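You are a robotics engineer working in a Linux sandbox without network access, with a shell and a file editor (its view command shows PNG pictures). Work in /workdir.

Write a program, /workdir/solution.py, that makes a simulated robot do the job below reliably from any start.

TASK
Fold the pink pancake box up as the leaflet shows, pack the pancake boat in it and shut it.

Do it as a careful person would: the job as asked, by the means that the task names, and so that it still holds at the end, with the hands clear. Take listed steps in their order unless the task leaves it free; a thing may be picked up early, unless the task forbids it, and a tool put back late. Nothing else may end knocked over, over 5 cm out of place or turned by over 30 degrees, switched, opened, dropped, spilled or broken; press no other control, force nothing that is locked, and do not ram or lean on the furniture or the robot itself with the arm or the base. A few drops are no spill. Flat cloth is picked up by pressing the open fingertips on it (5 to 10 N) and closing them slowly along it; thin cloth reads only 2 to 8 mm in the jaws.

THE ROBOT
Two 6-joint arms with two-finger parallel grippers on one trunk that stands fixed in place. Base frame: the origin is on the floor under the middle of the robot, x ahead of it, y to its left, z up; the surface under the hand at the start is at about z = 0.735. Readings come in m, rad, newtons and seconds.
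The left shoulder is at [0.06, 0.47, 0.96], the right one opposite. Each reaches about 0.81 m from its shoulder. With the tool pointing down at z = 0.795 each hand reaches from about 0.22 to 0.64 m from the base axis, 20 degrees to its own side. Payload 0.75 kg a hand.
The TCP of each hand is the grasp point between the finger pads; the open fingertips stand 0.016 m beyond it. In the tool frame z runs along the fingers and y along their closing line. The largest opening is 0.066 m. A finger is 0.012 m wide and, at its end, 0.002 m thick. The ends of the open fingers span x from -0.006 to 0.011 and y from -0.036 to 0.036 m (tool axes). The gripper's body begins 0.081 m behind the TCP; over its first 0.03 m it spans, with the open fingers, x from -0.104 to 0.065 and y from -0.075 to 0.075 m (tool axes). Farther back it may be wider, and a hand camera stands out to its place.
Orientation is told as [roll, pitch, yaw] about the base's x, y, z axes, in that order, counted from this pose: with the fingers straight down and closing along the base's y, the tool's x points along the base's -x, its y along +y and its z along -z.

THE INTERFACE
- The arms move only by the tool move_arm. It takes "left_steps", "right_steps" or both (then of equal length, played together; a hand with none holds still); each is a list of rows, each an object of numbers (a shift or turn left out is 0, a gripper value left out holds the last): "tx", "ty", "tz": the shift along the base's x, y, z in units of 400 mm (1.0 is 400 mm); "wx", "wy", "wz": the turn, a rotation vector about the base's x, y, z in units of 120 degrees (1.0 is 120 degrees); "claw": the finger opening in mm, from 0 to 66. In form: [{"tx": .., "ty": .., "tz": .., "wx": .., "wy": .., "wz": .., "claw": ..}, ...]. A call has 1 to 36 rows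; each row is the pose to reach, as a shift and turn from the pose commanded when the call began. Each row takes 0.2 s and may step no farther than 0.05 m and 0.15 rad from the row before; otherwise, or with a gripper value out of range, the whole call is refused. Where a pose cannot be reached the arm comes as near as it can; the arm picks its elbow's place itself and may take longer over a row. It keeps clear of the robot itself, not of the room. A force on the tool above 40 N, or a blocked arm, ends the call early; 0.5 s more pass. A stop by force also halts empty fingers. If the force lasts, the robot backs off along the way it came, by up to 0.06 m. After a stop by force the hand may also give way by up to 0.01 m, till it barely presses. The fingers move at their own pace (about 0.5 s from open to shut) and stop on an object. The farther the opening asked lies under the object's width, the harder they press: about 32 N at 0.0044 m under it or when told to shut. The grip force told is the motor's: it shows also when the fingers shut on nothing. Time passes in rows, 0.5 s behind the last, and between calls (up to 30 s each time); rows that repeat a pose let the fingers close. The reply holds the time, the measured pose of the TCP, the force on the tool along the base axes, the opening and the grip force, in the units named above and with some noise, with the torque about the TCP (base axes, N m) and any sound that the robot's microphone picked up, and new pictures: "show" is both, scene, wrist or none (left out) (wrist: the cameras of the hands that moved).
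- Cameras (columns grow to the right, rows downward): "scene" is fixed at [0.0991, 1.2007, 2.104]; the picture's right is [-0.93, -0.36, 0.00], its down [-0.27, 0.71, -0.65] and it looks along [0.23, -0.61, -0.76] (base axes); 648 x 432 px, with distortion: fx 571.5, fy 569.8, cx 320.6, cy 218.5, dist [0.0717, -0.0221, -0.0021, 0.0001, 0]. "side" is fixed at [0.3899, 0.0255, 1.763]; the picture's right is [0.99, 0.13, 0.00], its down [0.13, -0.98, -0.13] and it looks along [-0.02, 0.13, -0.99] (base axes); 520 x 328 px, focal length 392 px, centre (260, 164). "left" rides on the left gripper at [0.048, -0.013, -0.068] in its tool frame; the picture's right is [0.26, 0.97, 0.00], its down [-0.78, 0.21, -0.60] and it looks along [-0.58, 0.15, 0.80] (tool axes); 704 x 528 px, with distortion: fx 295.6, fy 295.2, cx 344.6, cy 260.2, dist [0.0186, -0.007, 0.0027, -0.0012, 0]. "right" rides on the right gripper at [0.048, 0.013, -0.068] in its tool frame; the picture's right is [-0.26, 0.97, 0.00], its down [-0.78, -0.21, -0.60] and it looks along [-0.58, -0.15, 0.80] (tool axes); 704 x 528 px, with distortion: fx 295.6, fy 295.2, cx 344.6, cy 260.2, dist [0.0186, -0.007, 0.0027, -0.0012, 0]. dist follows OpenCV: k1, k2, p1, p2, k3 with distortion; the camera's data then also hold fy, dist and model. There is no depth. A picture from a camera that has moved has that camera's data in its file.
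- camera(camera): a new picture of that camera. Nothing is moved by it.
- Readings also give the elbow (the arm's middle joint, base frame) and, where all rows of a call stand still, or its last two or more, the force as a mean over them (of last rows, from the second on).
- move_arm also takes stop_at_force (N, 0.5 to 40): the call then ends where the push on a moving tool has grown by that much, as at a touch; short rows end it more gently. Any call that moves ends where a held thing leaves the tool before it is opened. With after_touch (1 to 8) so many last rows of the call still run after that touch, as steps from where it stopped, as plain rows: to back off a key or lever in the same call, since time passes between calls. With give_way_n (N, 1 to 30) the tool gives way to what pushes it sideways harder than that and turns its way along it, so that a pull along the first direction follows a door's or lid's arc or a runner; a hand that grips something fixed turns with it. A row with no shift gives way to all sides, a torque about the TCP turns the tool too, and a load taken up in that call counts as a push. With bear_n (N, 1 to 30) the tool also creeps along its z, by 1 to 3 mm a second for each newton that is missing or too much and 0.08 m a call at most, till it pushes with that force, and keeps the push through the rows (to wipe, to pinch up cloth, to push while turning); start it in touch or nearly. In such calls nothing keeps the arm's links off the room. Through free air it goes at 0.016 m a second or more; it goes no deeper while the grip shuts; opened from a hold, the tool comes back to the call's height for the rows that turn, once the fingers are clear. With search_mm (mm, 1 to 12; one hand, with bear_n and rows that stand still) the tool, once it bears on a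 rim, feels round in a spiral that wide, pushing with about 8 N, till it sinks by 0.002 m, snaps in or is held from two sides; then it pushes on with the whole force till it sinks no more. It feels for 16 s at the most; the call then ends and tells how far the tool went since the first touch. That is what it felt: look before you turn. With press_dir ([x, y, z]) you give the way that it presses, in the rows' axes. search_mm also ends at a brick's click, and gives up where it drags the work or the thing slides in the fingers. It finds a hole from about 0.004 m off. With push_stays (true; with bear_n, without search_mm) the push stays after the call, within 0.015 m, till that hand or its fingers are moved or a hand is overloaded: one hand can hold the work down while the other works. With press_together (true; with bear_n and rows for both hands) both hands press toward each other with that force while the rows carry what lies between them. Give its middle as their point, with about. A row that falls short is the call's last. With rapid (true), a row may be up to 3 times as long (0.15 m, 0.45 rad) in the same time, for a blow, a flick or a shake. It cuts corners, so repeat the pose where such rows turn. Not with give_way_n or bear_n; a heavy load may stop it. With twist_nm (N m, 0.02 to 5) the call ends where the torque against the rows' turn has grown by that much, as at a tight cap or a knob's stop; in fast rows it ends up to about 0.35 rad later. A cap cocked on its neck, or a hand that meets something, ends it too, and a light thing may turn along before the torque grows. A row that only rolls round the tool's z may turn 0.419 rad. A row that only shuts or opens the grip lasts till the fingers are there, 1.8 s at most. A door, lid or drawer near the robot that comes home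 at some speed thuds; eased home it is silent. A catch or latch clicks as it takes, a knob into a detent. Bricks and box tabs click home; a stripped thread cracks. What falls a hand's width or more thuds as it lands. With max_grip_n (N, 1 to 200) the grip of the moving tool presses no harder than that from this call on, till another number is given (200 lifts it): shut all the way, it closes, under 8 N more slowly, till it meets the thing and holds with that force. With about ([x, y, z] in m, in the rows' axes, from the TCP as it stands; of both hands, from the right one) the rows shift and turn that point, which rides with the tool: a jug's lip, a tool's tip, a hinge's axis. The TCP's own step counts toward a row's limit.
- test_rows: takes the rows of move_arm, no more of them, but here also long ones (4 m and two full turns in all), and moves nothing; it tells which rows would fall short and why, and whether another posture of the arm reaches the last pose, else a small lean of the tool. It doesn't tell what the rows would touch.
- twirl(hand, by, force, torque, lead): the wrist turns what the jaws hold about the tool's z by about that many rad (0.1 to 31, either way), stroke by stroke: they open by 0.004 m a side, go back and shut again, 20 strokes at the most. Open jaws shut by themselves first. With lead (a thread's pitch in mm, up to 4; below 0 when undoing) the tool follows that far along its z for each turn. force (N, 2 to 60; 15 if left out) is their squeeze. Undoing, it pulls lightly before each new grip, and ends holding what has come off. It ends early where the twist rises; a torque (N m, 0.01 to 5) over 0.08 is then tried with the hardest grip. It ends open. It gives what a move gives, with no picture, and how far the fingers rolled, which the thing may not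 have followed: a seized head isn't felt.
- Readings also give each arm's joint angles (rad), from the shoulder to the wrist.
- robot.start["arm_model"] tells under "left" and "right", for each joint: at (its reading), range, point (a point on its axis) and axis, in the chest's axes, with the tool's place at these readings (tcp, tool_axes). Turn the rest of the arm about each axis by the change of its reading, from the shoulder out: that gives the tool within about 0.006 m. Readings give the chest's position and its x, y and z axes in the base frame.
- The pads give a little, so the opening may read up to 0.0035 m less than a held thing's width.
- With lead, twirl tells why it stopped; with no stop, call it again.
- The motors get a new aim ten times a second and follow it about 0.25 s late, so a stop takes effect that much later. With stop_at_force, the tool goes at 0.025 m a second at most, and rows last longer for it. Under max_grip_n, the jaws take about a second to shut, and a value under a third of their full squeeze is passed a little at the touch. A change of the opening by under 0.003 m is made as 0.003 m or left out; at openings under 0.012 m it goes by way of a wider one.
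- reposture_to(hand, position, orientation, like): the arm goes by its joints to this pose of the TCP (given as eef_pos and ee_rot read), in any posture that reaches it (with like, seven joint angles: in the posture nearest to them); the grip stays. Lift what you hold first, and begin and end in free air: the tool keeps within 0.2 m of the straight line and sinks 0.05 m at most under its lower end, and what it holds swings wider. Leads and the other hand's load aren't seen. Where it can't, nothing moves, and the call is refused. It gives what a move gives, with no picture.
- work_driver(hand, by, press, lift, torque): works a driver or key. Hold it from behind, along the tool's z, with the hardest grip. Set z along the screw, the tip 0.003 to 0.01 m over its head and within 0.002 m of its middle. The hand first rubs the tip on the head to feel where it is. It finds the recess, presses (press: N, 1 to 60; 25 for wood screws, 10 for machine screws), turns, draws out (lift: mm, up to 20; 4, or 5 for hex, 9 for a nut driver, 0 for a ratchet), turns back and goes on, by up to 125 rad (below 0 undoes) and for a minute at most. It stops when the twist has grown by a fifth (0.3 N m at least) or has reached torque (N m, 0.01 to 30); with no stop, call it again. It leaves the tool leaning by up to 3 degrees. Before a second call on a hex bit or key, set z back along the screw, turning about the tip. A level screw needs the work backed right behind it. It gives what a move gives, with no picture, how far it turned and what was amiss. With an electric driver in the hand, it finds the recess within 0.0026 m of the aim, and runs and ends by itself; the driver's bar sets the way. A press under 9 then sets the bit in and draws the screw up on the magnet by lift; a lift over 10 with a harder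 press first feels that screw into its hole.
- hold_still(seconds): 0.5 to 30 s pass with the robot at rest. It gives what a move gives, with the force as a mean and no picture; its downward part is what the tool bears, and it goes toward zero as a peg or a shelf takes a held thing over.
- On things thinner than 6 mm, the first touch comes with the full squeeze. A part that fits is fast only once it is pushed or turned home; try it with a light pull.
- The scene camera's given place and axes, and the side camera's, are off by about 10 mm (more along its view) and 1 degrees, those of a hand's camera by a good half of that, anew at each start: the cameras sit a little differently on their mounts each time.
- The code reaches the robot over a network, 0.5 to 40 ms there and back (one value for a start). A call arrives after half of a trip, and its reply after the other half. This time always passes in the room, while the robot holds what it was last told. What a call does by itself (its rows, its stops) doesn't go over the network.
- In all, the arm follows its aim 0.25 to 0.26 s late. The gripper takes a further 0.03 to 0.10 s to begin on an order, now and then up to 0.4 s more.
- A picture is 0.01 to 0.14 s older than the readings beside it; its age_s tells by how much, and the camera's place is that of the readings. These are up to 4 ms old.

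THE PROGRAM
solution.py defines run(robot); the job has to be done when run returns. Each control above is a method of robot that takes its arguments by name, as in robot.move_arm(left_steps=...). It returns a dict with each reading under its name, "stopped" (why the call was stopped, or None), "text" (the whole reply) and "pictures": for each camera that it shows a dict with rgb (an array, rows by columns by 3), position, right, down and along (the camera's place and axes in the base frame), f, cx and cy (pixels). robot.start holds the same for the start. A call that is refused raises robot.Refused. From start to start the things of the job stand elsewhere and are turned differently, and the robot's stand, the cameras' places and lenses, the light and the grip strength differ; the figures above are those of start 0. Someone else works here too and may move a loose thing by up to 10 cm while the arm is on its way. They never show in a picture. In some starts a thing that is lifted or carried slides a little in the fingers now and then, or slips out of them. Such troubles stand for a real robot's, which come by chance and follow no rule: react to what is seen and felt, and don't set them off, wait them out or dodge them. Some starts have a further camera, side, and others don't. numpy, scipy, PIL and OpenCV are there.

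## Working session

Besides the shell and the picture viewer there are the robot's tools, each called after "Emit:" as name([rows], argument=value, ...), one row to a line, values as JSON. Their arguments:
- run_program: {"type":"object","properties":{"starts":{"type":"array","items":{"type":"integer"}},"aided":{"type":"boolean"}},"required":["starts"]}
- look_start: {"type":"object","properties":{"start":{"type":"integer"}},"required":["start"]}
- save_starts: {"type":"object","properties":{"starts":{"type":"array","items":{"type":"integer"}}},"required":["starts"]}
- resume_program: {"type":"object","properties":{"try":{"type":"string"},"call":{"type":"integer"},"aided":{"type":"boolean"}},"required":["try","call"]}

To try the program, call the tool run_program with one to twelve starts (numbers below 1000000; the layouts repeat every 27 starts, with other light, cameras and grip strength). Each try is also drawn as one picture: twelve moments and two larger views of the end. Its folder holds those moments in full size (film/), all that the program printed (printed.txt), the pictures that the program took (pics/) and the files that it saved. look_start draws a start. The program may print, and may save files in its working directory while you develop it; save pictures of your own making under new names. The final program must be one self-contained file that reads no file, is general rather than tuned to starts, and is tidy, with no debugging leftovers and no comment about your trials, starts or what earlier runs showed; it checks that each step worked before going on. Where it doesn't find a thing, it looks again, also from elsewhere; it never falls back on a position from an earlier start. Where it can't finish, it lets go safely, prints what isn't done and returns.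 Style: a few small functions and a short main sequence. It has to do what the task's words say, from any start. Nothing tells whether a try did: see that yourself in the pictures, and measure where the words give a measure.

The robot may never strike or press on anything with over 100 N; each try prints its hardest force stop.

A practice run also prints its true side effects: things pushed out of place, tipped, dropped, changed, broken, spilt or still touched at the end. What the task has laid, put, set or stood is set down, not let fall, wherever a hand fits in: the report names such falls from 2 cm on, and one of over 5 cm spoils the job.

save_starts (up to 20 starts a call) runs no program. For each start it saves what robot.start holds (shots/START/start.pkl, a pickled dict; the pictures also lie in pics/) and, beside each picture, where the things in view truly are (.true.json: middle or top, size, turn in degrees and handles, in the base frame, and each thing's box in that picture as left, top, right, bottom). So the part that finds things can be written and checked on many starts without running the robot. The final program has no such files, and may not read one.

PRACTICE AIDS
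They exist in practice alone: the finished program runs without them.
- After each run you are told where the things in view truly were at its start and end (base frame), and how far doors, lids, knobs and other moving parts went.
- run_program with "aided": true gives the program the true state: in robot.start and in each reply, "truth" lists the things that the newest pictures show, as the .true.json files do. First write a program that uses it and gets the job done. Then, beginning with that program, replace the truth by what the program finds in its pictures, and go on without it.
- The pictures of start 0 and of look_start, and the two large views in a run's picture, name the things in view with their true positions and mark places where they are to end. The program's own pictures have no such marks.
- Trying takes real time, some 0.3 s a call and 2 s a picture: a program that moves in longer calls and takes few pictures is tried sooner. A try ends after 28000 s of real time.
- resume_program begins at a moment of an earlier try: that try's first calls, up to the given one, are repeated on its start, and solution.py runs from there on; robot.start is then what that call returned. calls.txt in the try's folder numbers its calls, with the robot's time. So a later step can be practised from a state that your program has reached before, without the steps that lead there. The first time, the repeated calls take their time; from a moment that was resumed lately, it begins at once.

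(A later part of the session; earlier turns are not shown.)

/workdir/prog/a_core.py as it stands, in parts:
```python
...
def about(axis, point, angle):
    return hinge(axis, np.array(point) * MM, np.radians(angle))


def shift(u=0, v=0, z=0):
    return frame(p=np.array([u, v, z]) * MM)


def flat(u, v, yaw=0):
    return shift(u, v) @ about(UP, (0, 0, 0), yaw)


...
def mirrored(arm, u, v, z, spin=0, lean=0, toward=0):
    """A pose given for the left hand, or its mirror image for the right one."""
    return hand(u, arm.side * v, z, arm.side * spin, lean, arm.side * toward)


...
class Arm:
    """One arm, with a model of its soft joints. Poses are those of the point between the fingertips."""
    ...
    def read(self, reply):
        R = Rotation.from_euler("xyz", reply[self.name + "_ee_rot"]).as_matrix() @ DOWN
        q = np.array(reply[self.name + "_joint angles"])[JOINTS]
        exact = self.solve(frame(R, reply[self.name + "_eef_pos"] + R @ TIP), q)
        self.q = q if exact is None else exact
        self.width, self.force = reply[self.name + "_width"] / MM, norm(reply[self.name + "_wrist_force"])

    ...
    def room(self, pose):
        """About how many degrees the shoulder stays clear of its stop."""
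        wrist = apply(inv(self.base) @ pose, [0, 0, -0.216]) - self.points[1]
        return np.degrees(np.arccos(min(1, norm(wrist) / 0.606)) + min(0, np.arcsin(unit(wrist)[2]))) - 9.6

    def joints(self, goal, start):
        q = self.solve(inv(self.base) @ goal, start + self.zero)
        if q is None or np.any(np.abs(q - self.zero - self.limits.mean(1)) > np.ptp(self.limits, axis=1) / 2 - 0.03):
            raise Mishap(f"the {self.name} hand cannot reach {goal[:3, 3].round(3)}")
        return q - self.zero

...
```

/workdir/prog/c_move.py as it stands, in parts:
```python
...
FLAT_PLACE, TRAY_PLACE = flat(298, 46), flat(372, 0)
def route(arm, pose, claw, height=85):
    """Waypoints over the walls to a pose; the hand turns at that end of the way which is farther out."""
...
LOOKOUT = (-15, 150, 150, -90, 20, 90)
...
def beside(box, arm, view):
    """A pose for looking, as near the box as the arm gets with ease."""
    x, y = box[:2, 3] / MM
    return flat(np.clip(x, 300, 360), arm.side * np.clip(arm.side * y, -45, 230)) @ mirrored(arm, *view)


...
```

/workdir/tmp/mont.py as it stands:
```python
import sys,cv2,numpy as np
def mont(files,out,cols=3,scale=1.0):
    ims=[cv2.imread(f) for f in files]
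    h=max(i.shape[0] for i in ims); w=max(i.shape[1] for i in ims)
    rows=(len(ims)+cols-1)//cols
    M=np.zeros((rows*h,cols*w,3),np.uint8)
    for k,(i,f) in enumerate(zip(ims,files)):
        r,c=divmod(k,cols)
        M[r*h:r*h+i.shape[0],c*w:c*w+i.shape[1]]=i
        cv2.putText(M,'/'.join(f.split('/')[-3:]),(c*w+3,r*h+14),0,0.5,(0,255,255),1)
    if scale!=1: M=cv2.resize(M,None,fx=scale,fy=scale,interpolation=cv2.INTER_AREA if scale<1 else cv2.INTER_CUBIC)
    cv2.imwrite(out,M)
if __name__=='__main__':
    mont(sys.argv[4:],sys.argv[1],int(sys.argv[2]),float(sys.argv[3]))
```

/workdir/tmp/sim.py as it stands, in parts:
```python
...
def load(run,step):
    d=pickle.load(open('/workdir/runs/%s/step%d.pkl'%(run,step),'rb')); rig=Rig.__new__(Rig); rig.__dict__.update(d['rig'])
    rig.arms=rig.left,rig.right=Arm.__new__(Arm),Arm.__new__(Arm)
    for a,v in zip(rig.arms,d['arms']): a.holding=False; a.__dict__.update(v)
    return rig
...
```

View /workdir/runs/083_start216/film.png

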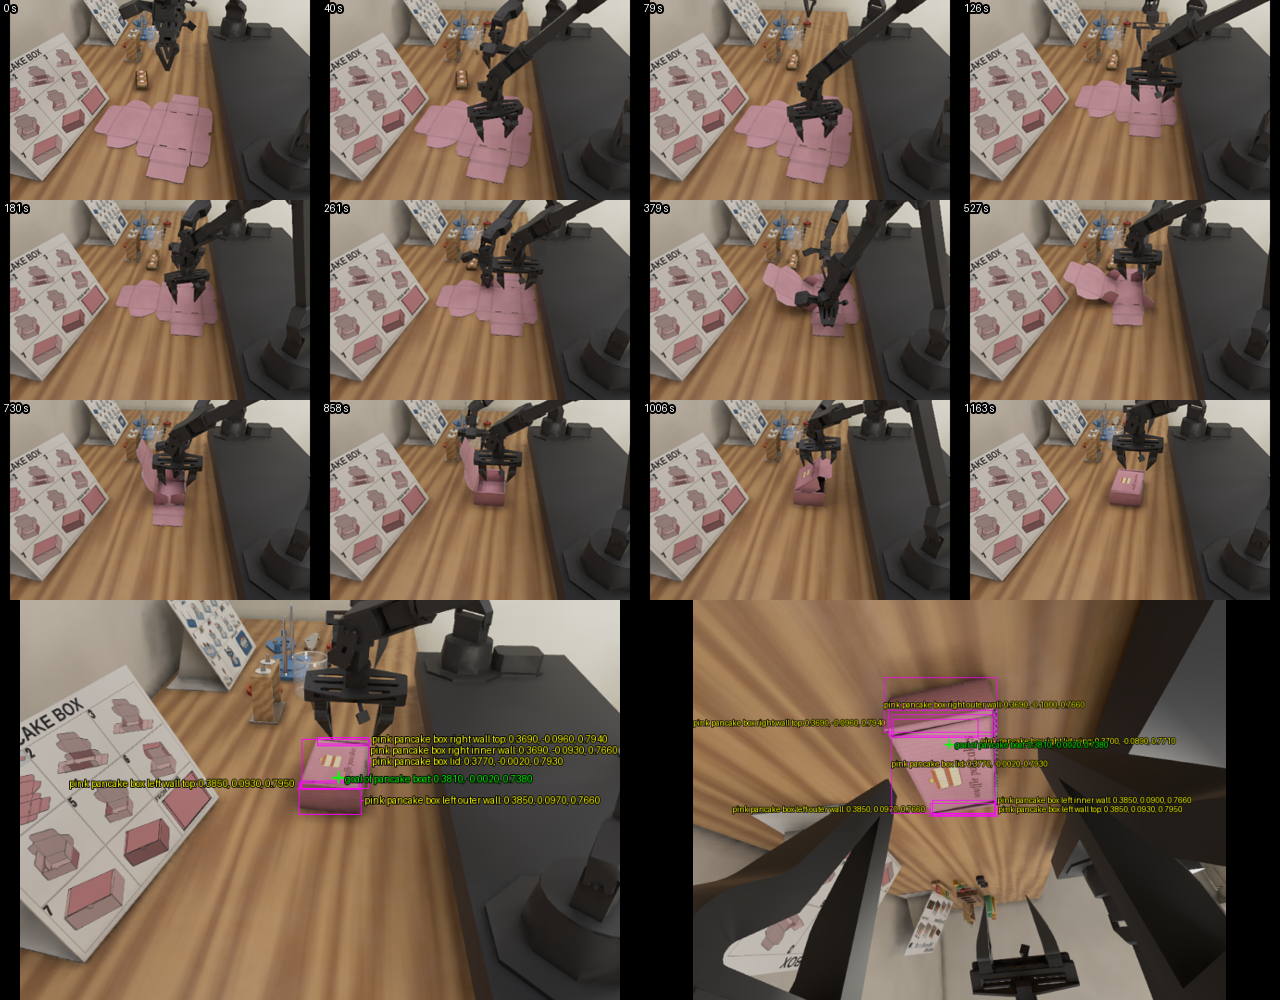

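```bash
cd /workdir; ls runs/083_start216/pics | grep png | tail -16; sed -n '430,520p' runs/083_start216/calls.txt | cut -c1-170; cat prog/z_dev.py
```

```text
402_left.png
403_right.png
423_left.png
424_right.png
432_left.png
444_left.png
464_left.png
465_right.png
474_left.png
475_right.png
484_left.png
493_left.png
494_right.png
503_left.png
512_left.png
513_right.png
430 1100.0 s move_arm
431 1101.3 s move_arm
432 1103.0 s move_arm
433 1104.2 s move_arm
434 1106.3 s move_arm
435 1108.0 s move_arm
436 1116.0 s move_arm
437 1117.2 s move_arm
438 1117.2 s camera
439 1117.2 s camera
440 1126.6 s move_arm
441 1128.4 s move_arm
442 1129.1 s move_arm
443 1129.8 s move_arm
444 1131.5 s move_arm
445 1132.3 s move_arm
446 1133.8 s move_arm
447 1133.8 s camera
448 1135.4 s move_arm
449 1136.7 s move_arm
450 1138.5 s move_arm
451 1139.6 s move_arm
452 1141.5 s move_arm
453 1143.2 s move_arm
454 1151.1 s move_arm
455 1152.2 s move_arm
456 1152.2 s camera
457 1152.3 s camera
458 1155.7 s move_arm
459 1157.1 s move_arm
460 1158.8 s move_arm
461 1159.9 s move_arm
462 1161.2 s move_arm
463 1163.0 s move_arm


# ================================================================ DEV ONLY
import pickle, os, time, traceback, sys
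np.set_printoptions(suppress=True, linewidth=170)
D = dict(n=0, t=0, truth={}, W=None, step=0, skip=0, stop=99, shots=0)
NAME = {'outer wall': 'wall', 'wall top': 'rim', 'inner wall': 'lining', 'lid wing': 'wing', 'front wall': 'front', 'back wall': 'back', 'tuck flap': 'tuck'}
def short(n): return ''.join({'left':'L','right':'R','front':'f','back':'b','ear':'E','wall':'W','rim':'R','lining':'I','wing':'G'}.get(w, w) for w in n.split())
def say(*a):
    with open('log.txt', 'a') as f: f.write('#%d %ds ' % (D['n'], D['t']) + ' '.join(' '.join(map(str, a)).replace('[ ', '[').split()).replace('[ ', '[') + '\n')
class Spy:
    def __init__(s, robot): s.r = robot; s.start = robot.start; s.Refused = robot.Refused
    def __getattr__(s, k):
        f = getattr(s.r, k)
        def g(**kw):
            r = f(**kw); D['n'] += 1; D['t'] = r.get('t', D['t'])
            if k != 'camera': D['truth'] = {}; D['reply'] = {k: v for k, v in r.items() if k != 'pictures'}
            for t in r.get('truth', []): D['truth'][t['name']] = t
            for l in r['text'].split('\n'):
                if l.startswith('heard'): say('SOUND', l[:100])
            if r.get('stopped'): say('STOPPED', where(), str(r['stopped'])[:200])
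            for key in r:
                if 'out of reach' in key: say('REACH', where(), key[:150], r[key])
            return r
        return g
def where(): return '/'.join('%s:%d' % (f.name, f.lineno) for f in traceback.extract_stack() if f.name in STEPS)
def true_box():
    T = D['truth']; b = T.get('pink pancake box')
    if b is None: return None
    yaw = np.radians(b['yaw'] + 90); ys = []
    for n, s in (('left outer wall', 0), ('right outer wall', np.pi), ('front wall', -np.pi / 2), ('back wall', np.pi / 2)):
        t = T.get('pink pancake box ' + n)
        if t: ys.append((np.arctan2(t['axis'][1], t['axis'][0]) + s - yaw + np.pi) % (2 * np.pi) - np.pi)
    return flat(b['centre'][0] / MM, b['centre'][1] / MM, np.degrees(yaw + (np.mean(ys) if ys else 0)))
def true_angles():
    out = {}
    for n, t in D['truth'].items():
        if 'now' in t and n.startswith('pink'):
            n = n[17:]
            for a, b in NAME.items(): n = n.replace(a, b)
            out[n] = t['now']
    return out
def pose_text(T): return '%.0f,%.0f,%.1f' % (*T[:2, 3] / MM, yaw_of(T))
def report(rig, tag, expected=()):
    s, B, A = 'box ' + pose_text(rig.box), true_box(), true_angles()
    if B is not None and D['W'] is not None:
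        E = inv(D['W'] @ B) @ rig.box; s += ' err %.1f,%.1f,%.1f' % (*E[:2, 3] / MM, yaw_of(E))
        if D['truth']['pink pancake box']['tilt']: s += ' TILT %s' % D['truth']['pink pancake box']['tilt']
    last = D.setdefault('last', {})
    for n in PANELS:
        e, t = rig.angles.get(n, 0), A.get(n)
        if n in expected or (t is not None and (abs(e - t) > 8 or abs(t - last.get(n, 0)) > 8)):
            s += ' %s=%.0f' % (short(n), e) + ('' if t is None else '(%.0f)' % t)
        if t is not None: last[n] = t
    say(tag, s)
def state(rig, tag='', cams=('side',)):
    for c in cams: rig.robot.camera(camera=c if c in rig.robot.start['pictures'] or c != 'side' else 'scene')
    s, B = '', true_box()
    if B is not None and D['W'] is not None: s = 'moved ' + pose_text(inv(rig.box) @ D['W'] @ B) + ' t%s' % D['truth']['pink pancake box']['tilt']
    last = D.setdefault('last2', {})
    for n, t in true_angles().items():
        if abs(t - last.get(n, 0)) > 2: s += ' %s=%.0f' % (short(n), t); last[n] = t
    for a in rig.arms:
        R = rig.box[:3, :3].T
        s += ' |%s %s e%s F%s w%.1f' % (a.name[0], ((inv(rig.box) @ a.pose())[:3, 3] / MM).round().astype(int), (R @ gap(a.goal, a.pose())[0] / MM).round().astype(int), np.round(D['reply'][a.name + '_wrist_force']).astype(int), a.width)
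    say('  ' + tag, s)
_look, _agreement, _inspect, _calibrate, _add, _spot, _achieve, _slide, _recover, _park, _check = Rig.look, agreement, inspect, survey, Calibration.support, spot_boat, achieve, slide, recover, park_boat, check_boat
def look(s, arm):
    p = s.robot.camera(camera=arm.name)['pictures'][arm.name]; v = View(p, arm)
    v.raw = dict(p, rgb=cv2.imencode('.jpg', p['rgb'], [1, 97, cv2.IMWRITE_JPEG_SAMPLING_FACTOR, cv2.IMWRITE_JPEG_SAMPLING_FACTOR_444])[1], balance=arm.balance, camera=v.camera, q=v.q, width=v.width, arm=arm.name); return v
Rig.look = look
def agreement(views, box, angles):
    D['agree'], D['views'] = _agreement(views, box, angles), views; return D['agree']
def inspect(rig, expected=()):
    before = rig.box, dict(rig.angles); _inspect(rig, expected)
    report(rig, 'see[%s] %.2f' % (where().split('/')[-1].split(':')[0], D['agree']), expected); B = true_box()
    if B is not None and D['W'] is not None:
        pickle.dump(dict(views=[v.raw for v in D['views']], before=before, expected=expected, box=D['W'] @ B, angles={**D['last']}, got=(rig.box, rig.angles)), open('see%03d.pkl' % D['n'], 'wb'))
def add(s):
    c = _add(s); D['counts'][s.arm.name] = c.tolist(); return c
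Calibration.support = add
def survey(rig):
    D['counts'] = {}; r = _calibrate(rig); B = true_box()
    if B is not None: D['W'] = rig.box @ inv(B)
    say('cal', *D['counts'].values(), 'box', pose_text(rig.box), '' if B is None else 'true ' + pose_text(B)); return r
def spot_boat(view, floor=0):
    b, t = _spot(view, floor), D['truth'].get('pancake boat'); s = 'boat ' + ('None' if b is None else pose_text(b))
    if t and D['W'] is not None:
        T = D['W'] @ flat(t['centre'][0] / MM, t['centre'][1] / MM, t['yaw'])
        if b is not None: E = inv(b) @ T; s += ' err %.1f,%.1f,%.0f' % (*-E[:2, 3] / MM, (yaw_of(E) + 90) % 180 - 90)
        else: s += ' true ' + pose_text(T)
        if t['tilt']: s += ' TILT %s' % t['tilt']
    pickle.dump(dict(view=view.raw, floor=floor), open('boat%03d.pkl' % D['n'], 'wb')); say(s); return b
def check_boat(arm): say('boat width %.1f' % arm.width); _check(arm)
_hold = bear_down
def bear_down(rig, arm, *a, **k): _hold(rig, arm, *a, **k); D['holds'] = D.get('holds', []) + ['%.0f/%.0f' % (-arm.push[2], arm.force)]
def recover(rig, reason): say('RECOVER', reason); _recover(rig, reason)
def counted(f):
    def g(rig, *a):
        if 'lay_out' in where() or 'achieve' in where(): return f(rig, *a)
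        D['step'] += 1
        if D['step'] < D['skip']: return
        if D['step'] == D['skip']: rig.angles = dict(D['angles0'])
        robot, rig.robot = rig.robot, None
        pickle.dump(dict(D={k: D[k] for k in ('n', 'W', 'step', 'last', 'stage')}, rig={k: v for k, v in rig.__dict__.items() if k not in ('arms', 'left', 'right')}, arms=[x.__dict__ for x in rig.arms]), open('step%d.pkl' % D['step'], 'wb')); rig.robot = robot
        if D['step'] > D['stop']: raise SystemExit
        say('STEP', D['step'], getattr(a[0], '__name__', 'slide')); f(rig, *a)
    return g
achieve = counted(_achieve)
STEPS = 'tuck_in press_lid swing_wings lay_out calibrate survey bear_down drag slide park_boat take_boat carry pack prise overfold fold_back_ear bend_back lift_front fold_front fold_front_ear hold_back hold_side lift_side roll_side press_tabs fold_side set_lid_back tuck_wings crease_tuck lower_lid shut recover achieve'.split()
RESUME, STOP = None, 99
def run(robot):
    D['stop'] = STOP; stages = [lay_out, fold_tray, fill, close]
    if RESUME:
        d = pickle.load(open('/workdir/runs/%s/step%d.pkl' % RESUME, 'rb')); rig = Rig.__new__(Rig); rig.__dict__.update(d['rig'])
        rig.arms = rig.left, rig.right = Arm.__new__(Arm), Arm.__new__(Arm)
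        for a, v in zip(rig.arms, d['arms']): a.holding = False; a.__dict__.update(v)
        D['angles0'] = dict(rig.angles); rig.robot = Spy(robot); D.update(d['D']); D['skip'], D['step'] = D['step'], 0; stages = stages[1:]
    else: rig = Rig(Spy(robot))
    try:
        for stage in stages: D['stage'] = stage.__name__; stage(rig)
        say('DONE', 'holds', *D.get('holds', []))
    except (Mishap, Unfinished, robot.Refused) as reason:
        say('FAILED', where(), reason); recover(rig, reason)
    except SystemExit: say('STOP')
    except Exception: say('CRASH', traceback.format_exc()[-600:])
```

```bash
cd /workdir; python3 tmp/mont.py tmp/a.png 2 0.7 runs/083_start216/pics/{464_left,465_right,474_left,475_right}.png; cat runs/083_start216/pics/464_left.json | head -c 800; sed -n '385,430p' runs/083_start216/calls.txt | tr '\n' ';'
```

```text
{"position": [0.3344, 0.2169, 0.9517], "right": [0.9696, 0.2152, -0.1161], "down": [0.2155, -0.528, 0.8215], "along": [0.1155, -0.8215, -0.5584], "f": 295.6, "cx": 344.6, "cy": 260.2, "fy": 295.2, "dist": [0.0186, -0.007, 0.0027, -0.0012, 0], "model": "radial", "age_s": 0.042}385 979.5 s move_arm;386 988.0 s hold_still;387 990.1 s move_arm;388 992.6 s move_arm;389 995.8 s move_arm;390 1000.1 s move_arm;391 1000.2 s camera;392 1004.2 s move_arm;393 1005.1 s move_arm;394 1005.8 s move_arm;395 1006.5 s move_arm;396 1011.9 s move_arm;397 1016.4 s move_arm;398 1017.6 s reposture_to;399 1018.4 s reposture_to;400 1019.3 s move_arm;401 1025.8 s hold_still;402 1028.6 s move_arm;403 1032.4 s move_arm;404 1035.3 s move_arm;405 1038.5 s move_arm;406 1047.0 s hold_still;407 1049.1 s move_arm;408 1056.9 s move_arm;409 1057.8 s move_arm;410 1057.9 s camera;411 1057.9 s camera;412 1062.7 s move_arm;413 1063.4 s move_arm;414 1064.2 s move_arm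;415 1065.5 s move_arm;416 1074.0 s hold_still;417 1077.5 s move_arm;418 1081.1 s move_arm;419 1081.1 s camera;420 1081.2 s camera;421 1090.6 s move_arm;422 1092.3 s move_arm;423 1093.0 s move_arm;424 1093.8 s move_arm;425 1094.5 s move_arm;426 1096.2 s move_arm;427 1097.0 s move_arm;428 1098.5 s move_arm;429 1098.5 s camera;430 1100.0 s move_arm;
```

View /workdir/tmp/a.png

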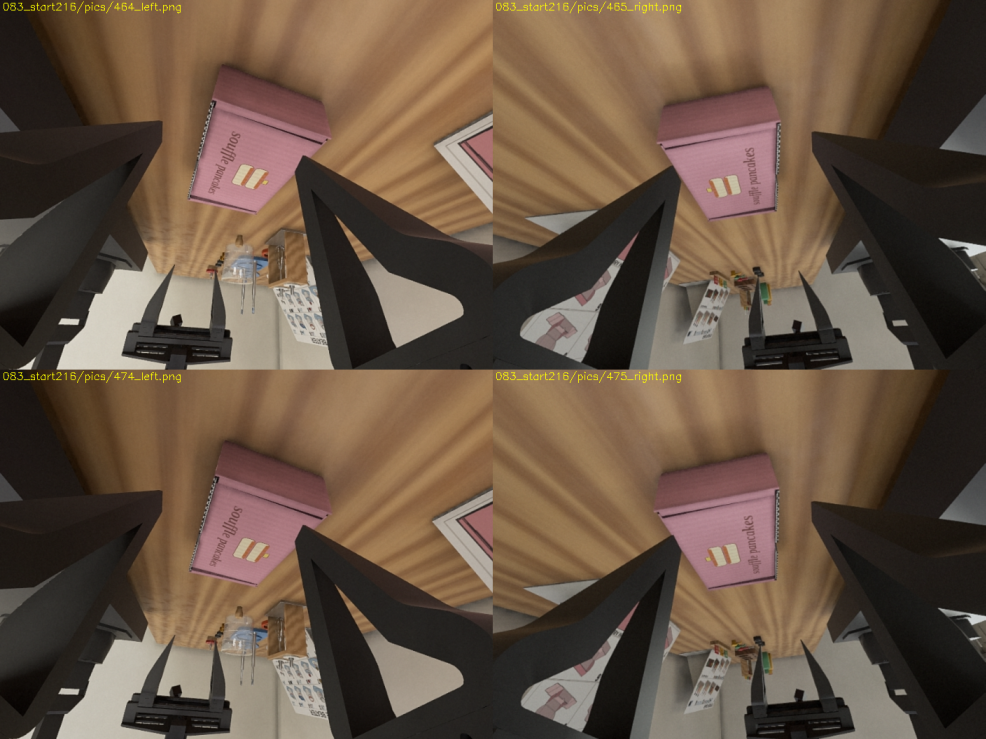

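```bash
cd /workdir; cat tmp/dry.py | head -80; grep -h "see\[achieve\].* back=" runs/07[0-3]*/log.txt | grep -o " back=[0-9]*([0-9]*)" | sort | uniq -c | tr '\n' ' '
```

```text
"""Dry run with a fake robot: reach, limits, hand-hand, hand-stand, hand-box clearance. usage: dry.py starts..."""
import sys,pickle,os,json,glob,inspect as I
for f in 'a_core b_see c_move d_fold e_lid f_main'.split(): exec(compile(open(f'/workdir/prog/{f}.py').read(),f,'exec'))
PARTS=[((-38,-75,-125),(12,75,-90)),((-107,-21,-150),(-38,21,-105)),((12,-25,-110),(62,25,-75)),((-35,-30,-220),(25,30,-125)),((-25,-45,-90),(18,45,-55))]
G=np.concatenate([np.stack(np.meshgrid(*[np.linspace(a,b,5) for a,b in zip(lo,hi)]),-1).reshape(-1,3) for lo,hi in PARTS])*MM
PN='rail housing camera wrist knuckle'.split(); INFO={}
def dist(p):
    d=[]
    for n,(lo,hi) in zip(PN,PARTS):
        o=np.maximum(np.array(lo)-p,p-np.array(hi)); e=np.where(o.max(1)>0,norm(np.maximum(o,0),axis=1),o.max(1)); d.append((e.min(),n,e.argmin()))
    m=min(d); INFO['last']=m[1:]; return m[0]
def where(): return '/'.join([f.function for f in I.stack(0) if f.filename[1]=='_' and f.function not in('move','achieve','run','travel','work','settle')][:2][::-1])
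warn={}; S={}
def play(self,aims,**o):
    n=max(len(a) for a in aims.values()); w=where(); S['rows']+=n+3
    pts=np.concatenate([apply(T,PANELS[k][3]) for k,T in panel_poses(self.box,self.angles).items()])
    def note(k,v,lim,txt=''):
        if v<lim: warn[w,k]=min(warn.get((w,k),(999,)),(round(v),txt))
    for i in range(n):
        for arm,a in aims.items():
            arm.aim=a[min(i,len(a)-1)][0]; arm.q=arm.aim-arm.lag(arm.aim)-arm.trim; c=a[min(i,len(a)-1)][1]
            arm.width=c if c>0 else (48.5 if 'boat' in w or 'carry' in w else 1.8)
            P=arm.pose(); g=apply(P,G)/MM
            note(arm.name[0]+' stand',np.maximum(g[:,0]-172,g[:,2]-125).min(),3); note(arm.name[0]+' table',g[:,2].min(),8)
            d=dist(apply(inv(P),pts)/MM); note(arm.name[0]+' box',d,int(os.environ.get('BOX',6)),INFO['last'][0]+'@'+str(np.int32(apply(inv(self.box),pts[INFO['last'][1]])/MM)))
            note(arm.name[0]+' reach',606-norm(apply(inv(arm.base)@P,[0,0,-.216])-arm.points[1])/MM,12); note(arm.name[0]+' q5',np.degrees(arm.q[4]),16); lim=np.degrees(np.minimum(arm.q-arm.limits[:,0],arm.limits[:,1]-arm.q)); note(arm.name[0]+' limit',lim.min(),6,'q%d'%(lim.argmin()+1))
        A,B=self.left.pose(),self.right.pose(); d=dist(apply(inv(A)@B,G)/MM); i=INFO['last']; note('hands',d,int(os.environ.get('HANDS',12)),'L'+i[0]+'/R'+PN[i[1]//125]+'@'+str(np.int32(apply(inv(self.box)@B,G[i[1]])/MM))); d=dist(apply(inv(B)@A,G)/MM); i=INFO['last']; note('hands',d,int(os.environ.get('HANDS',12)),'R'+i[0]+'/L'+PN[i[1]//125]+'@'+str(np.int32(apply(inv(self.box)@A,G[i[1]])/MM)))
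    for arm,a in aims.items():
        r=arm.rows(a); P=np.array([[x[k] for k in('tx','ty','tz')] for x in r])*.4
        if len(P)>1 and norm(np.diff(P,axis=0),axis=1).max()>.05: note('LONG',0,1)
Rig.play=play; Rig.sync=lambda s,a:None; Rig.look=lambda s,a:None
def wait(s,t): S['rows']+=5*t
Rig.wait=wait
Arm.force=20; Arm.lag=lambda s,q:np.zeros(6); Arm.learn=lambda s,b:None
Calibration.add=lambda s,v:100; Calibration.support=lambda s:np.full(8,100)
def find_box(rig): rig.box=S['box']
def measure(views,box,angles,expected): return box,{**angles,**expected}
scan_angle=lambda v,b,a,n:a[n]; agreement=lambda *a:1
spot_boat=lambda v,floor=0:S['boat']
_carry,_drag,_press,_hb=carry,drag,press_tabs,hold_back
def carry(rig,arm,boat,grip,places): _carry(rig,arm,boat,grip,places); S['boat']=places[-1]
def drag(rig,goal): _drag(rig,goal); rig.box=goal
def press_tabs(rig,arm): rig.angles.update(side_angles(arm,90,90,90)); _press(rig,arm); rig.clicks+=2
def hold_back(rig,arm): _hb(rig,arm); rig.angles['back']=90
class Fake: Refused=KeyboardInterrupt
for s in map(int,sys.argv[1:]):
    r=Fake(); r.start=pickle.load(open(f'/workdir/shots/{s}/start.pkl','rb'))
    T={x['name']:x for f in glob.glob(f'/workdir/shots/{s}/pics/*.true.json') for x in json.load(open(f))['things']}
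    b,o=T['pink pancake box'],T['pancake boat']
    S.update(rows=0,box=flat(*np.array(b['centre'][:2])/MM,b['yaw']+90),boat=flat(*np.array(o['centre'][:2])/MM,o['yaw']%180)); warn.clear()
    if os.environ.get('LAY'):
        try: lay_out(Rig(r))
        except (Mishap,Unfinished) as e: print('FAIL',e)
    else: run(r)
    print(s,'%ds'%(S['rows']/5),'; '.join(f'{w} {k} {v[0]} {v[1]}' for (w,k),v in warn.items()))
```

View /workdir/runs/083_start213/film.png

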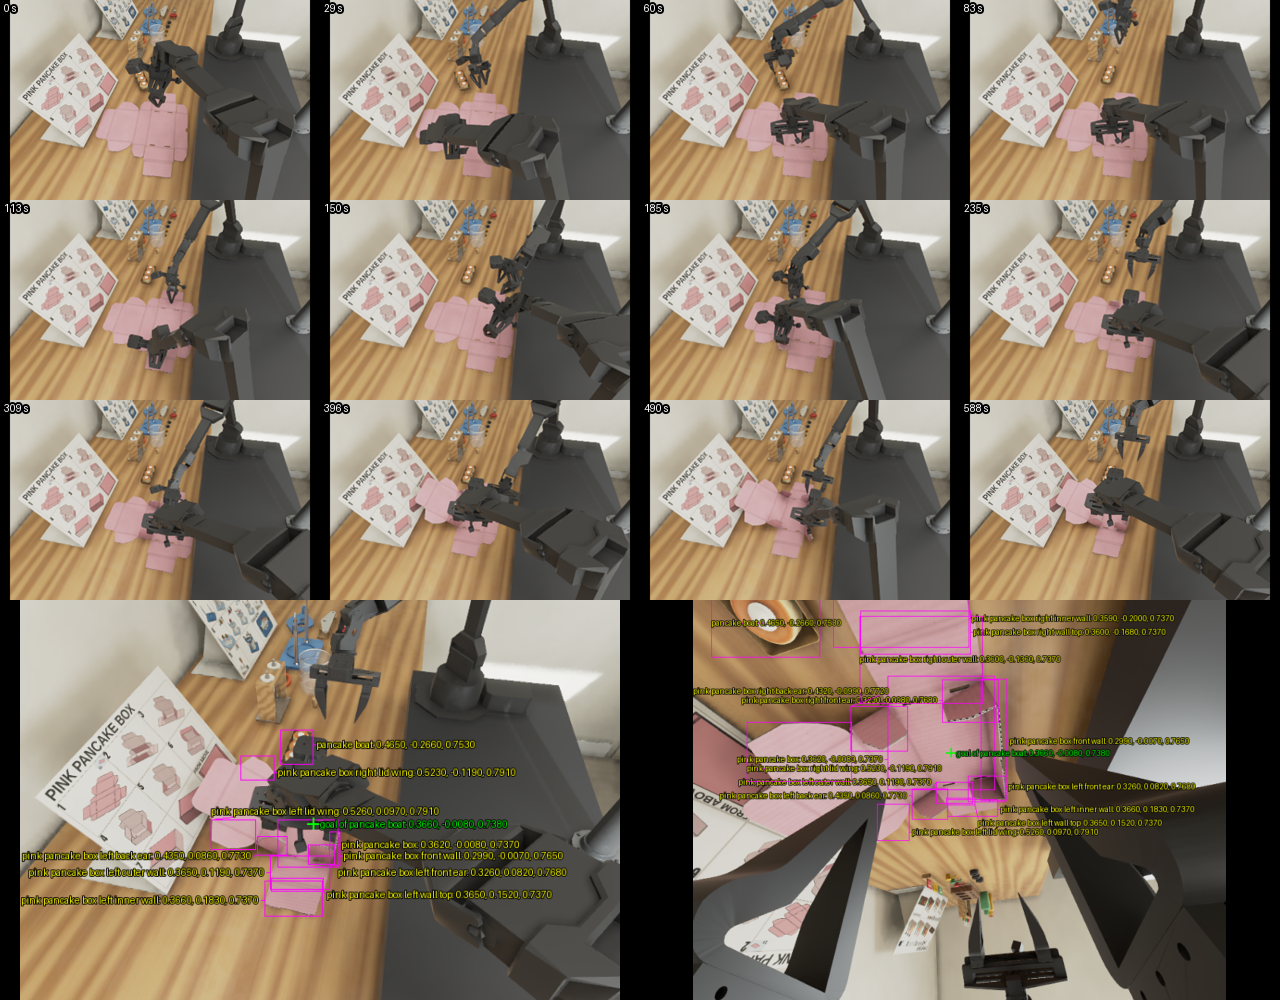

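```bash
cd /workdir; grep -h " back=" runs/0[67]*/log.txt | grep -v "^#[0-9]* [0-9]*s  " | grep -o " back=[0-9]*([0-9]*)" | grep -E "=[2-4][0-9]\(" | sed 's/ back=//' | sort | uniq -c | awk '{printf "%sx%s ",$2,$1}'; echo
cat > tmp/hb.py <<'E'
import sys,pickle,numpy as np
for f in 'a_core b_see c_move d_fold e_lid f_main'.split(): exec(compile(open(f'/workdir/prog/{f}.py').read(),f,'exec'))
st=pickle.load(open('/workdir/shots/0/start.pkl','rb'))
arm=Arm('left',st)
arm.goal=beside(TRAY_PLACE,arm,LOOKOUT); arm.q=arm.joints(arm.goal,arm.q)
def grip(angle,lean): return about([0,-1,0],[59,0,1.5],angle-90)@mirrored(arm,19,95,31.5,-180,lean,180)
for lean in (40,46):
  for box in ((372,0),(378,-6),(362,-8),(372,28),(360,28),(350,28),(350,40)):
    s=''
    for rest in (20,22,24,26,28,30,32,34,38):
        P=flat(*box)@shift(v=-5)@grip(rest,lean)
        try: w=route(arm,P,50,95); ok='ok%d'%len(w)
        except Mishap: ok='--'
        s+=' %d:%s/%.0f'%(rest,ok,arm.room(P))
    print(lean,box,s)
E
python3 tmp/hb.py
```

```text
40 (372, 0)  20:--/-10 22:--/-10 24:--/-10 26:--/-4 28:ok5/0 30:ok5/3 32:ok5/6 34:ok5/8 38:ok5/12
40 (378, -6)  20:--/-10 22:--/-10 24:--/-10 26:--/-10 28:--/-7 30:ok5/-1 32:ok5/3 34:ok5/5 38:ok5/10
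40 (362, -8)  20:--/-10 22:--/-10 24:--/-10 26:ok5/-2 28:ok5/2 30:ok5/4 32:ok5/7 34:ok5/9 38:ok5/12
40 (372, 28)  20:--/-10 22:ok5/-1 24:ok5/2 26:ok5/5 28:ok5/7 30:ok5/9 32:ok5/11 34:ok5/13 38:ok5/16
40 (360, 28)  20:ok5/1 22:ok5/4 24:ok5/6 26:ok5/8 28:ok5/10 30:ok5/12 32:ok5/14 34:ok5/15 38:ok5/18
40 (350, 28)  20:ok5/4 22:ok5/7 24:ok5/9 26:ok5/11 28:ok5/12 30:ok5/14 32:ok5/15 34:ok5/17 38:ok5/20
40 (350, 40)  20:ok5/7 22:ok5/9 24:ok5/11 26:ok5/13 28:ok5/14 30:ok5/16 32:ok5/17 34:ok5/19 38:ok5/21
46 (372, 0)  20:--/-10 22:ok5/-2 24:ok5/2 26:ok5/5 28:ok5/7 30:ok5/9 32:ok5/11 34:ok5/13 38:ok5/16
46 (378, -6)  20:--/-10 22:--/-10 24:ok5/-4 26:ok5/1 28:ok5/4 30:ok5/6 32:ok5/8 34:ok5/10 38:ok5/14
46 (362, -8)  20:--/-6 22:ok5/-0 24:ok5/3 26:ok5/5 28:ok5/8 30:ok5/10 32:ok5/11 34:ok5/13 38:ok5/16
46 (372, 28)  20:ok5/4 22:ok5/6 24:ok5/8 26:ok5/10 28:ok5/12 30:ok5/14 32:ok5/15 34:ok5/17 38:ok5/20
46 (360, 28)  20:ok5/7 22:ok5/9 24:ok5/11 26:ok5/13 28:ok5/14 30:ok5/16 32:ok5/17 34:ok5/19 38:ok5/21
46 (350, 28)  20:ok5/9 22:ok5/11 24:ok5/13 26:ok5/15 28:ok5/16 30:ok5/18 32:ok5/19 34:ok5/20 38:ok5/23
46 (350, 40)  20:ok5/11 22:ok5/13 24:ok5/15 26:ok5/16 28:ok5/18 30:ok5/19 32:ok5/20 34:ok5/22 38:ok5/24
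```

```bash
cd /workdir; grep -l "see\[" runs/*/log.txt | wc -l; grep -h "see\[" runs/0[67]*/log.txt | grep -oE " b(ack)?=[0-9]+\([0-9]+\)" | grep -E "=[1-4][0-9]\(" | sed -E 's/ b(ack)?=//' | sort | uniq -c | awk '{printf "%sx%s ",$2,$1}'; echo; cat runs/073_start43/log.txt | cut -c1-200 | sed -n '1,60p'
```

```text
64
23(32)x1 31(31)x1 32(33)x2 32(34)x1 33(32)x1 33(33)x1 33(34)x2 33(35)x5 33(36)x1 34(34)x2 34(35)x4 34(36)x9 35(36)x3 35(37)x1 36(37)x1 38(39)x1 39(29)x1 
#29 39s cal [112, 132, 108, 106, 127, 105, 112, 121] [117, 111, 150, 144, 116, 98, 155, 135] box 320,22,23.0 true 315,27,23.5
#31 46s boat 491,-253,0.7 err -3.4,0.5,-0
#33 50s boat 492,-252,0.6 err -2.9,0.9,-0
#43 61s boat width 47.7
#44 65s boat width 47.7
#50 76s boat 474,-255,89.7 err 0.6,2.9,1
#53 82s see[lay_out] 1.00 box 319,22,23.1 err -0.5,0.1,0.1
#58 100s see[slide] 0.99 box 288,44,6.4 err -0.0,-0.6,-0.1
#63 116s see[slide] 0.99 box 297,44,1.2 err -0.5,0.3,-0.0
#88 153s cal [111, 135, 118, 99, 111, 98, 133, 124] [116, 100, 67, 113, 112, 100, 140, 117] box 297,45,0.9 true 293,48,1.7
#91 158s see[lay_out] 0.99 box 297,45,0.9 err -0.2,-0.3,0.0
#91 158s STEP 1 fold_back_ear
#114 224s see[achieve] 0.99 box 297,45,0.9 err -0.1,-1.0,0.1 RbE=102(103)
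#114 224s STEP 2 fold_back_ear
#138 291s see[achieve] 0.99 box 298,45,1.0 err 0.6,-0.5,-0.4 LbE=102(103)
#138 291s STEP 3 bend_back
#145 303s see[bend_back] 0.99 box 298,46,0.9 err 0.4,0.0,-0.5 b=-0(-0)
#159 344s see[achieve] 0.99 box 295,45,2.7 err 0.5,0.1,-0.5 b=33(35) LbE=93(89)
#159 344s STEP 4 fold_front
#164 364s see[slide] 0.99 box 368,4,0.8 err -0.7,0.1,-0.1
#189 429s see[achieve] 0.99 box 372,1,1.8 err 0.1,-0.5,-0.2 f=94(95) LfE=-42(-41) RfE=-43(-41)
#189 429s STEP 5 fold_front_ear
#197 441s see[fold_front_ear] 0.99 box 372,1,1.1 err 1.5,-0.3,-0.3 f=79(82)
#210 471s see[achieve] 0.99 box 372,3,2.3 err 0.4,-1.3,-0.3 RfE=101(101)
#210 471s STEP 6 fold_front_ear
#219 484s see[fold_front_ear] 0.99 box 372,2,2.8 err -0.1,-1.0,-0.4 f=80(82)
#232 515s see[achieve] 0.99 box 372,-1,1.9 err 0.3,-0.4,-0.1 LfE=102(100)
#232 515s STEP 7 fold_side
#242 537s see[fold_side] 0.99 box 373,31,2.3 err -1.1,-0.2,0.3 b=84(86)
#251 564s see[fold_side] 0.99 box 371,31,1.8 err -0.7,-0.3,0.3 lid=-18(-20)
#264 606s see[fold_side] 0.99 box 368,32,0.5 err -0.9,-1.3,0.2 RW=31 RR=-0(4) RI=4(10)
#280 649s SOUND heard: click, click
#287 664s see[fold_side] 0.99 box 367,35,-0.5 err -0.7,0.5,-0.2 RfE=100(90) RW=87(90) RR=90(80) RI=90
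#298 693s see[achieve] 0.99 box 363,34,-2.5 err -1.6,-0.2,-0.5 RbE=90(90) RW=90(90) RR=90(88) RI=90(91)
#298 693s STEP 8 fold_side
#308 711s see[fold_side] 0.99 box 372,-0,0.6 err -0.4,0.2,-0.3 LbE=85(94)
#318 751s see[fold_side] 0.99 box 372,-2,-0.0 err -0.7,0.5,-0.3 LW=29(27) LR=4(3) LI=3(9)
#333 787s SOUND heard: click, click
#338 800s see[fold_side] 0.98 box 372,-4,0.0 err -0.3,-1.4,0.3 LfE=102(90) LW=92(90) LR=90(81) LI=90(98)
#349 828s see[achieve] 0.97 box 373,-4,-0.2 err 0.1,-0.3,-0.5 LW=91(90) LR=82(89) LI=90(91)
#349 828s STEP 9 pack
#351 836s boat 473,-254,89.6 err 1.4,0.6,1
#353 842s boat 475,-256,89.5 err -0.6,-0.8,1
#360 852s boat width 48.1
#361 860s boat width 48.1
#368 870s boat 388,-7,89.0 err -1.5,1.8,0
#372 874s see[achieve] 0.89 box 373,-4,0.3 err -0.8,-0.4,-0.0
#372 874s STEP 10 tuck_wings
#392 933s see[achieve] 0.95 box 369,-5,0.4 err -1.2,-0.2,-0.5 lid=65 LG=86(88) RG=86(88)
#392 933s STEP 11 shut
#400 946s see[shut] 0.96 box 369,-8,-0.2 err -1.2,-2.6,-1.1 lid=65(63)
#413 986s see[shut] 0.97 box 371,-8,-1.1 err -0.7,-3.3,-0.8 lid=53(52) tuck=53(52)
#419 1002s STOPPED achieve:1257/shut:1236/lower_lid:1220 stopped in row 17 (left hand): the held thing left the tool; the commanded pose is now the measured one
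#432 1041s see[achieve] 0.93 box 373,-5,-1.0 err -0.9,-0.6,-0.1 lid=90(91) tuck=90
#432 1041s DONE holds 13/25 16/24 16/19 19/24 16/23
```

```bash
cd /workdir; cat runs/083_start218/printed.txt runs/079_start207/printed.txt runs/083_start219/printed.txt; grep -n -B8 -A3 "reposture" runs/083_start218/calls.txt | sed -n '8,40p' | tr '\n' ';'; echo; grep -n -B8 -A3 "reposture" runs/079_start207/calls.txt | sed -n '8,40p' | tr '\n' ';'; grep -h "DONE holds" runs/07[0-3]*/log.txt | sed 's/.*holds//'
```

```text
Letting go: stopped in row 11 (left hand): the force on the tool passed its limit at 40 N (the readings are from after the stop); the commanded pose is now the measured one
The boat is packed and the box is shut.
Letting go: stopped in row 12 (left hand): the force on the tool passed its limit at 40 N (the readings are from after the stop); the commanded pose is now the measured one
The boat is packed and the box is shut.
Letting go: the left flap, the back wall or the lid is not ready
The boat is packed and the box is shut.
185-185 425.2 s move_arm;186-186 427.4 s move_arm;187-187 428.1 s move_arm;188-188 428.9 s move_arm;189-189 429.6 s move_arm;190-190 434.0 s move_arm;191-191 436.6 s move_arm;192:192 437.3 s reposture_to;193:193 438.0 s reposture_to;194-194 439.1 s move_arm;195-195 440.7 s move_arm;196-196 443.4 s move_arm;--;336-336 826.3 s move_arm;337-337 831.5 s move_arm;338-338 831.5 s camera;339-339 839.9 s move_arm;340-340 840.7 s move_arm;341-341 848.4 s move_arm;342-342 854.1 s move_arm;343-343 856.4 s move_arm;344:344 857.1 s reposture_to;345:345 857.8 s reposture_to;346:346 858.5 s reposture_to;347-347 859.5 s move_arm;348-348 860.8 s move_arm;349-349 861.9 s move_arm;
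172-172 409.9 s move_arm;173-173 413.4 s move_arm;174-174 415.3 s move_arm;175-175 417.5 s move_arm;176-176 418.4 s move_arm;177-177 422.8 s move_arm;178-178 425.6 s move_arm;179:179 426.4 s reposture_to;180:180 427.1 s reposture_to;181-181 428.2 s move_arm;182-182 430.0 s move_arm;183-183 432.7 s move_arm; 16/28 16/25 16/22 19/24 16/16
 16/24 16/22 16/22 13/26 16/23
 16/28 16/18 16/22 16/26 16/23
 13/25 16/24 16/19 19/24 16/23
 16/22 16/22 16/21 19/24 16/25
 16/29 16/28 16/24 16/25 16/20
 16/20 16/26 16/23 19/27 16/22
 13/26 16/24 16/22 19/25 16/22
 16/23 16/26 16/21 19/25 16/20
```

```bash
cd /workdir; cat tmp/sub.py; cat mk.sh; BOX=-30 HANDS=25 python3 tmp/dry.py 0 | tr ';' '\n'
```

```text
def sub(p,*pairs):
    s=open(p).read()
    for a,b in pairs:
        assert s.count(a)==1,(p,a,s.count(a)); s=s.replace(a,b)
    open(p,'w').write(s)
#!/bin/sh
# mk.sh [extra dev files in prog/]
cd /workdir/prog; cat a_core.py b_see.py c_move.py d_fold.py e_lid.py f_main.py "$@" > ../solution.py; python3 -m py_compile ../solution.py
The boat is packed and the box is shut.
0 928s calibrate/survey l q5 14 
 calibrate/survey r q5 16 
 fold_tray/fold_front_ear l q5 15 
 fold_tray/fold_front_ear hands 8 Lhousing/Rhousing@[-103   -6  170]
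 fold_front_ear/let_go l q5 15 
 fold_tray/fold_front_ear r q5 15 
 fold_front_ear/let_go r q5 15 
 fold_side/roll_side r q5 16 
 fold_side/roll_side l q5 16 
 fold_side/press_tabs hands 16 Lhousing/Rrail@[-51 -20 144]
 swing_wings/both hands 22 Lrail/Rrail@[ -4 -10 258]
 tuck_wings/release hands 22 Lrail/Rrail@[-133  -10  121]
 shut/lower_lid l stand 2 
```

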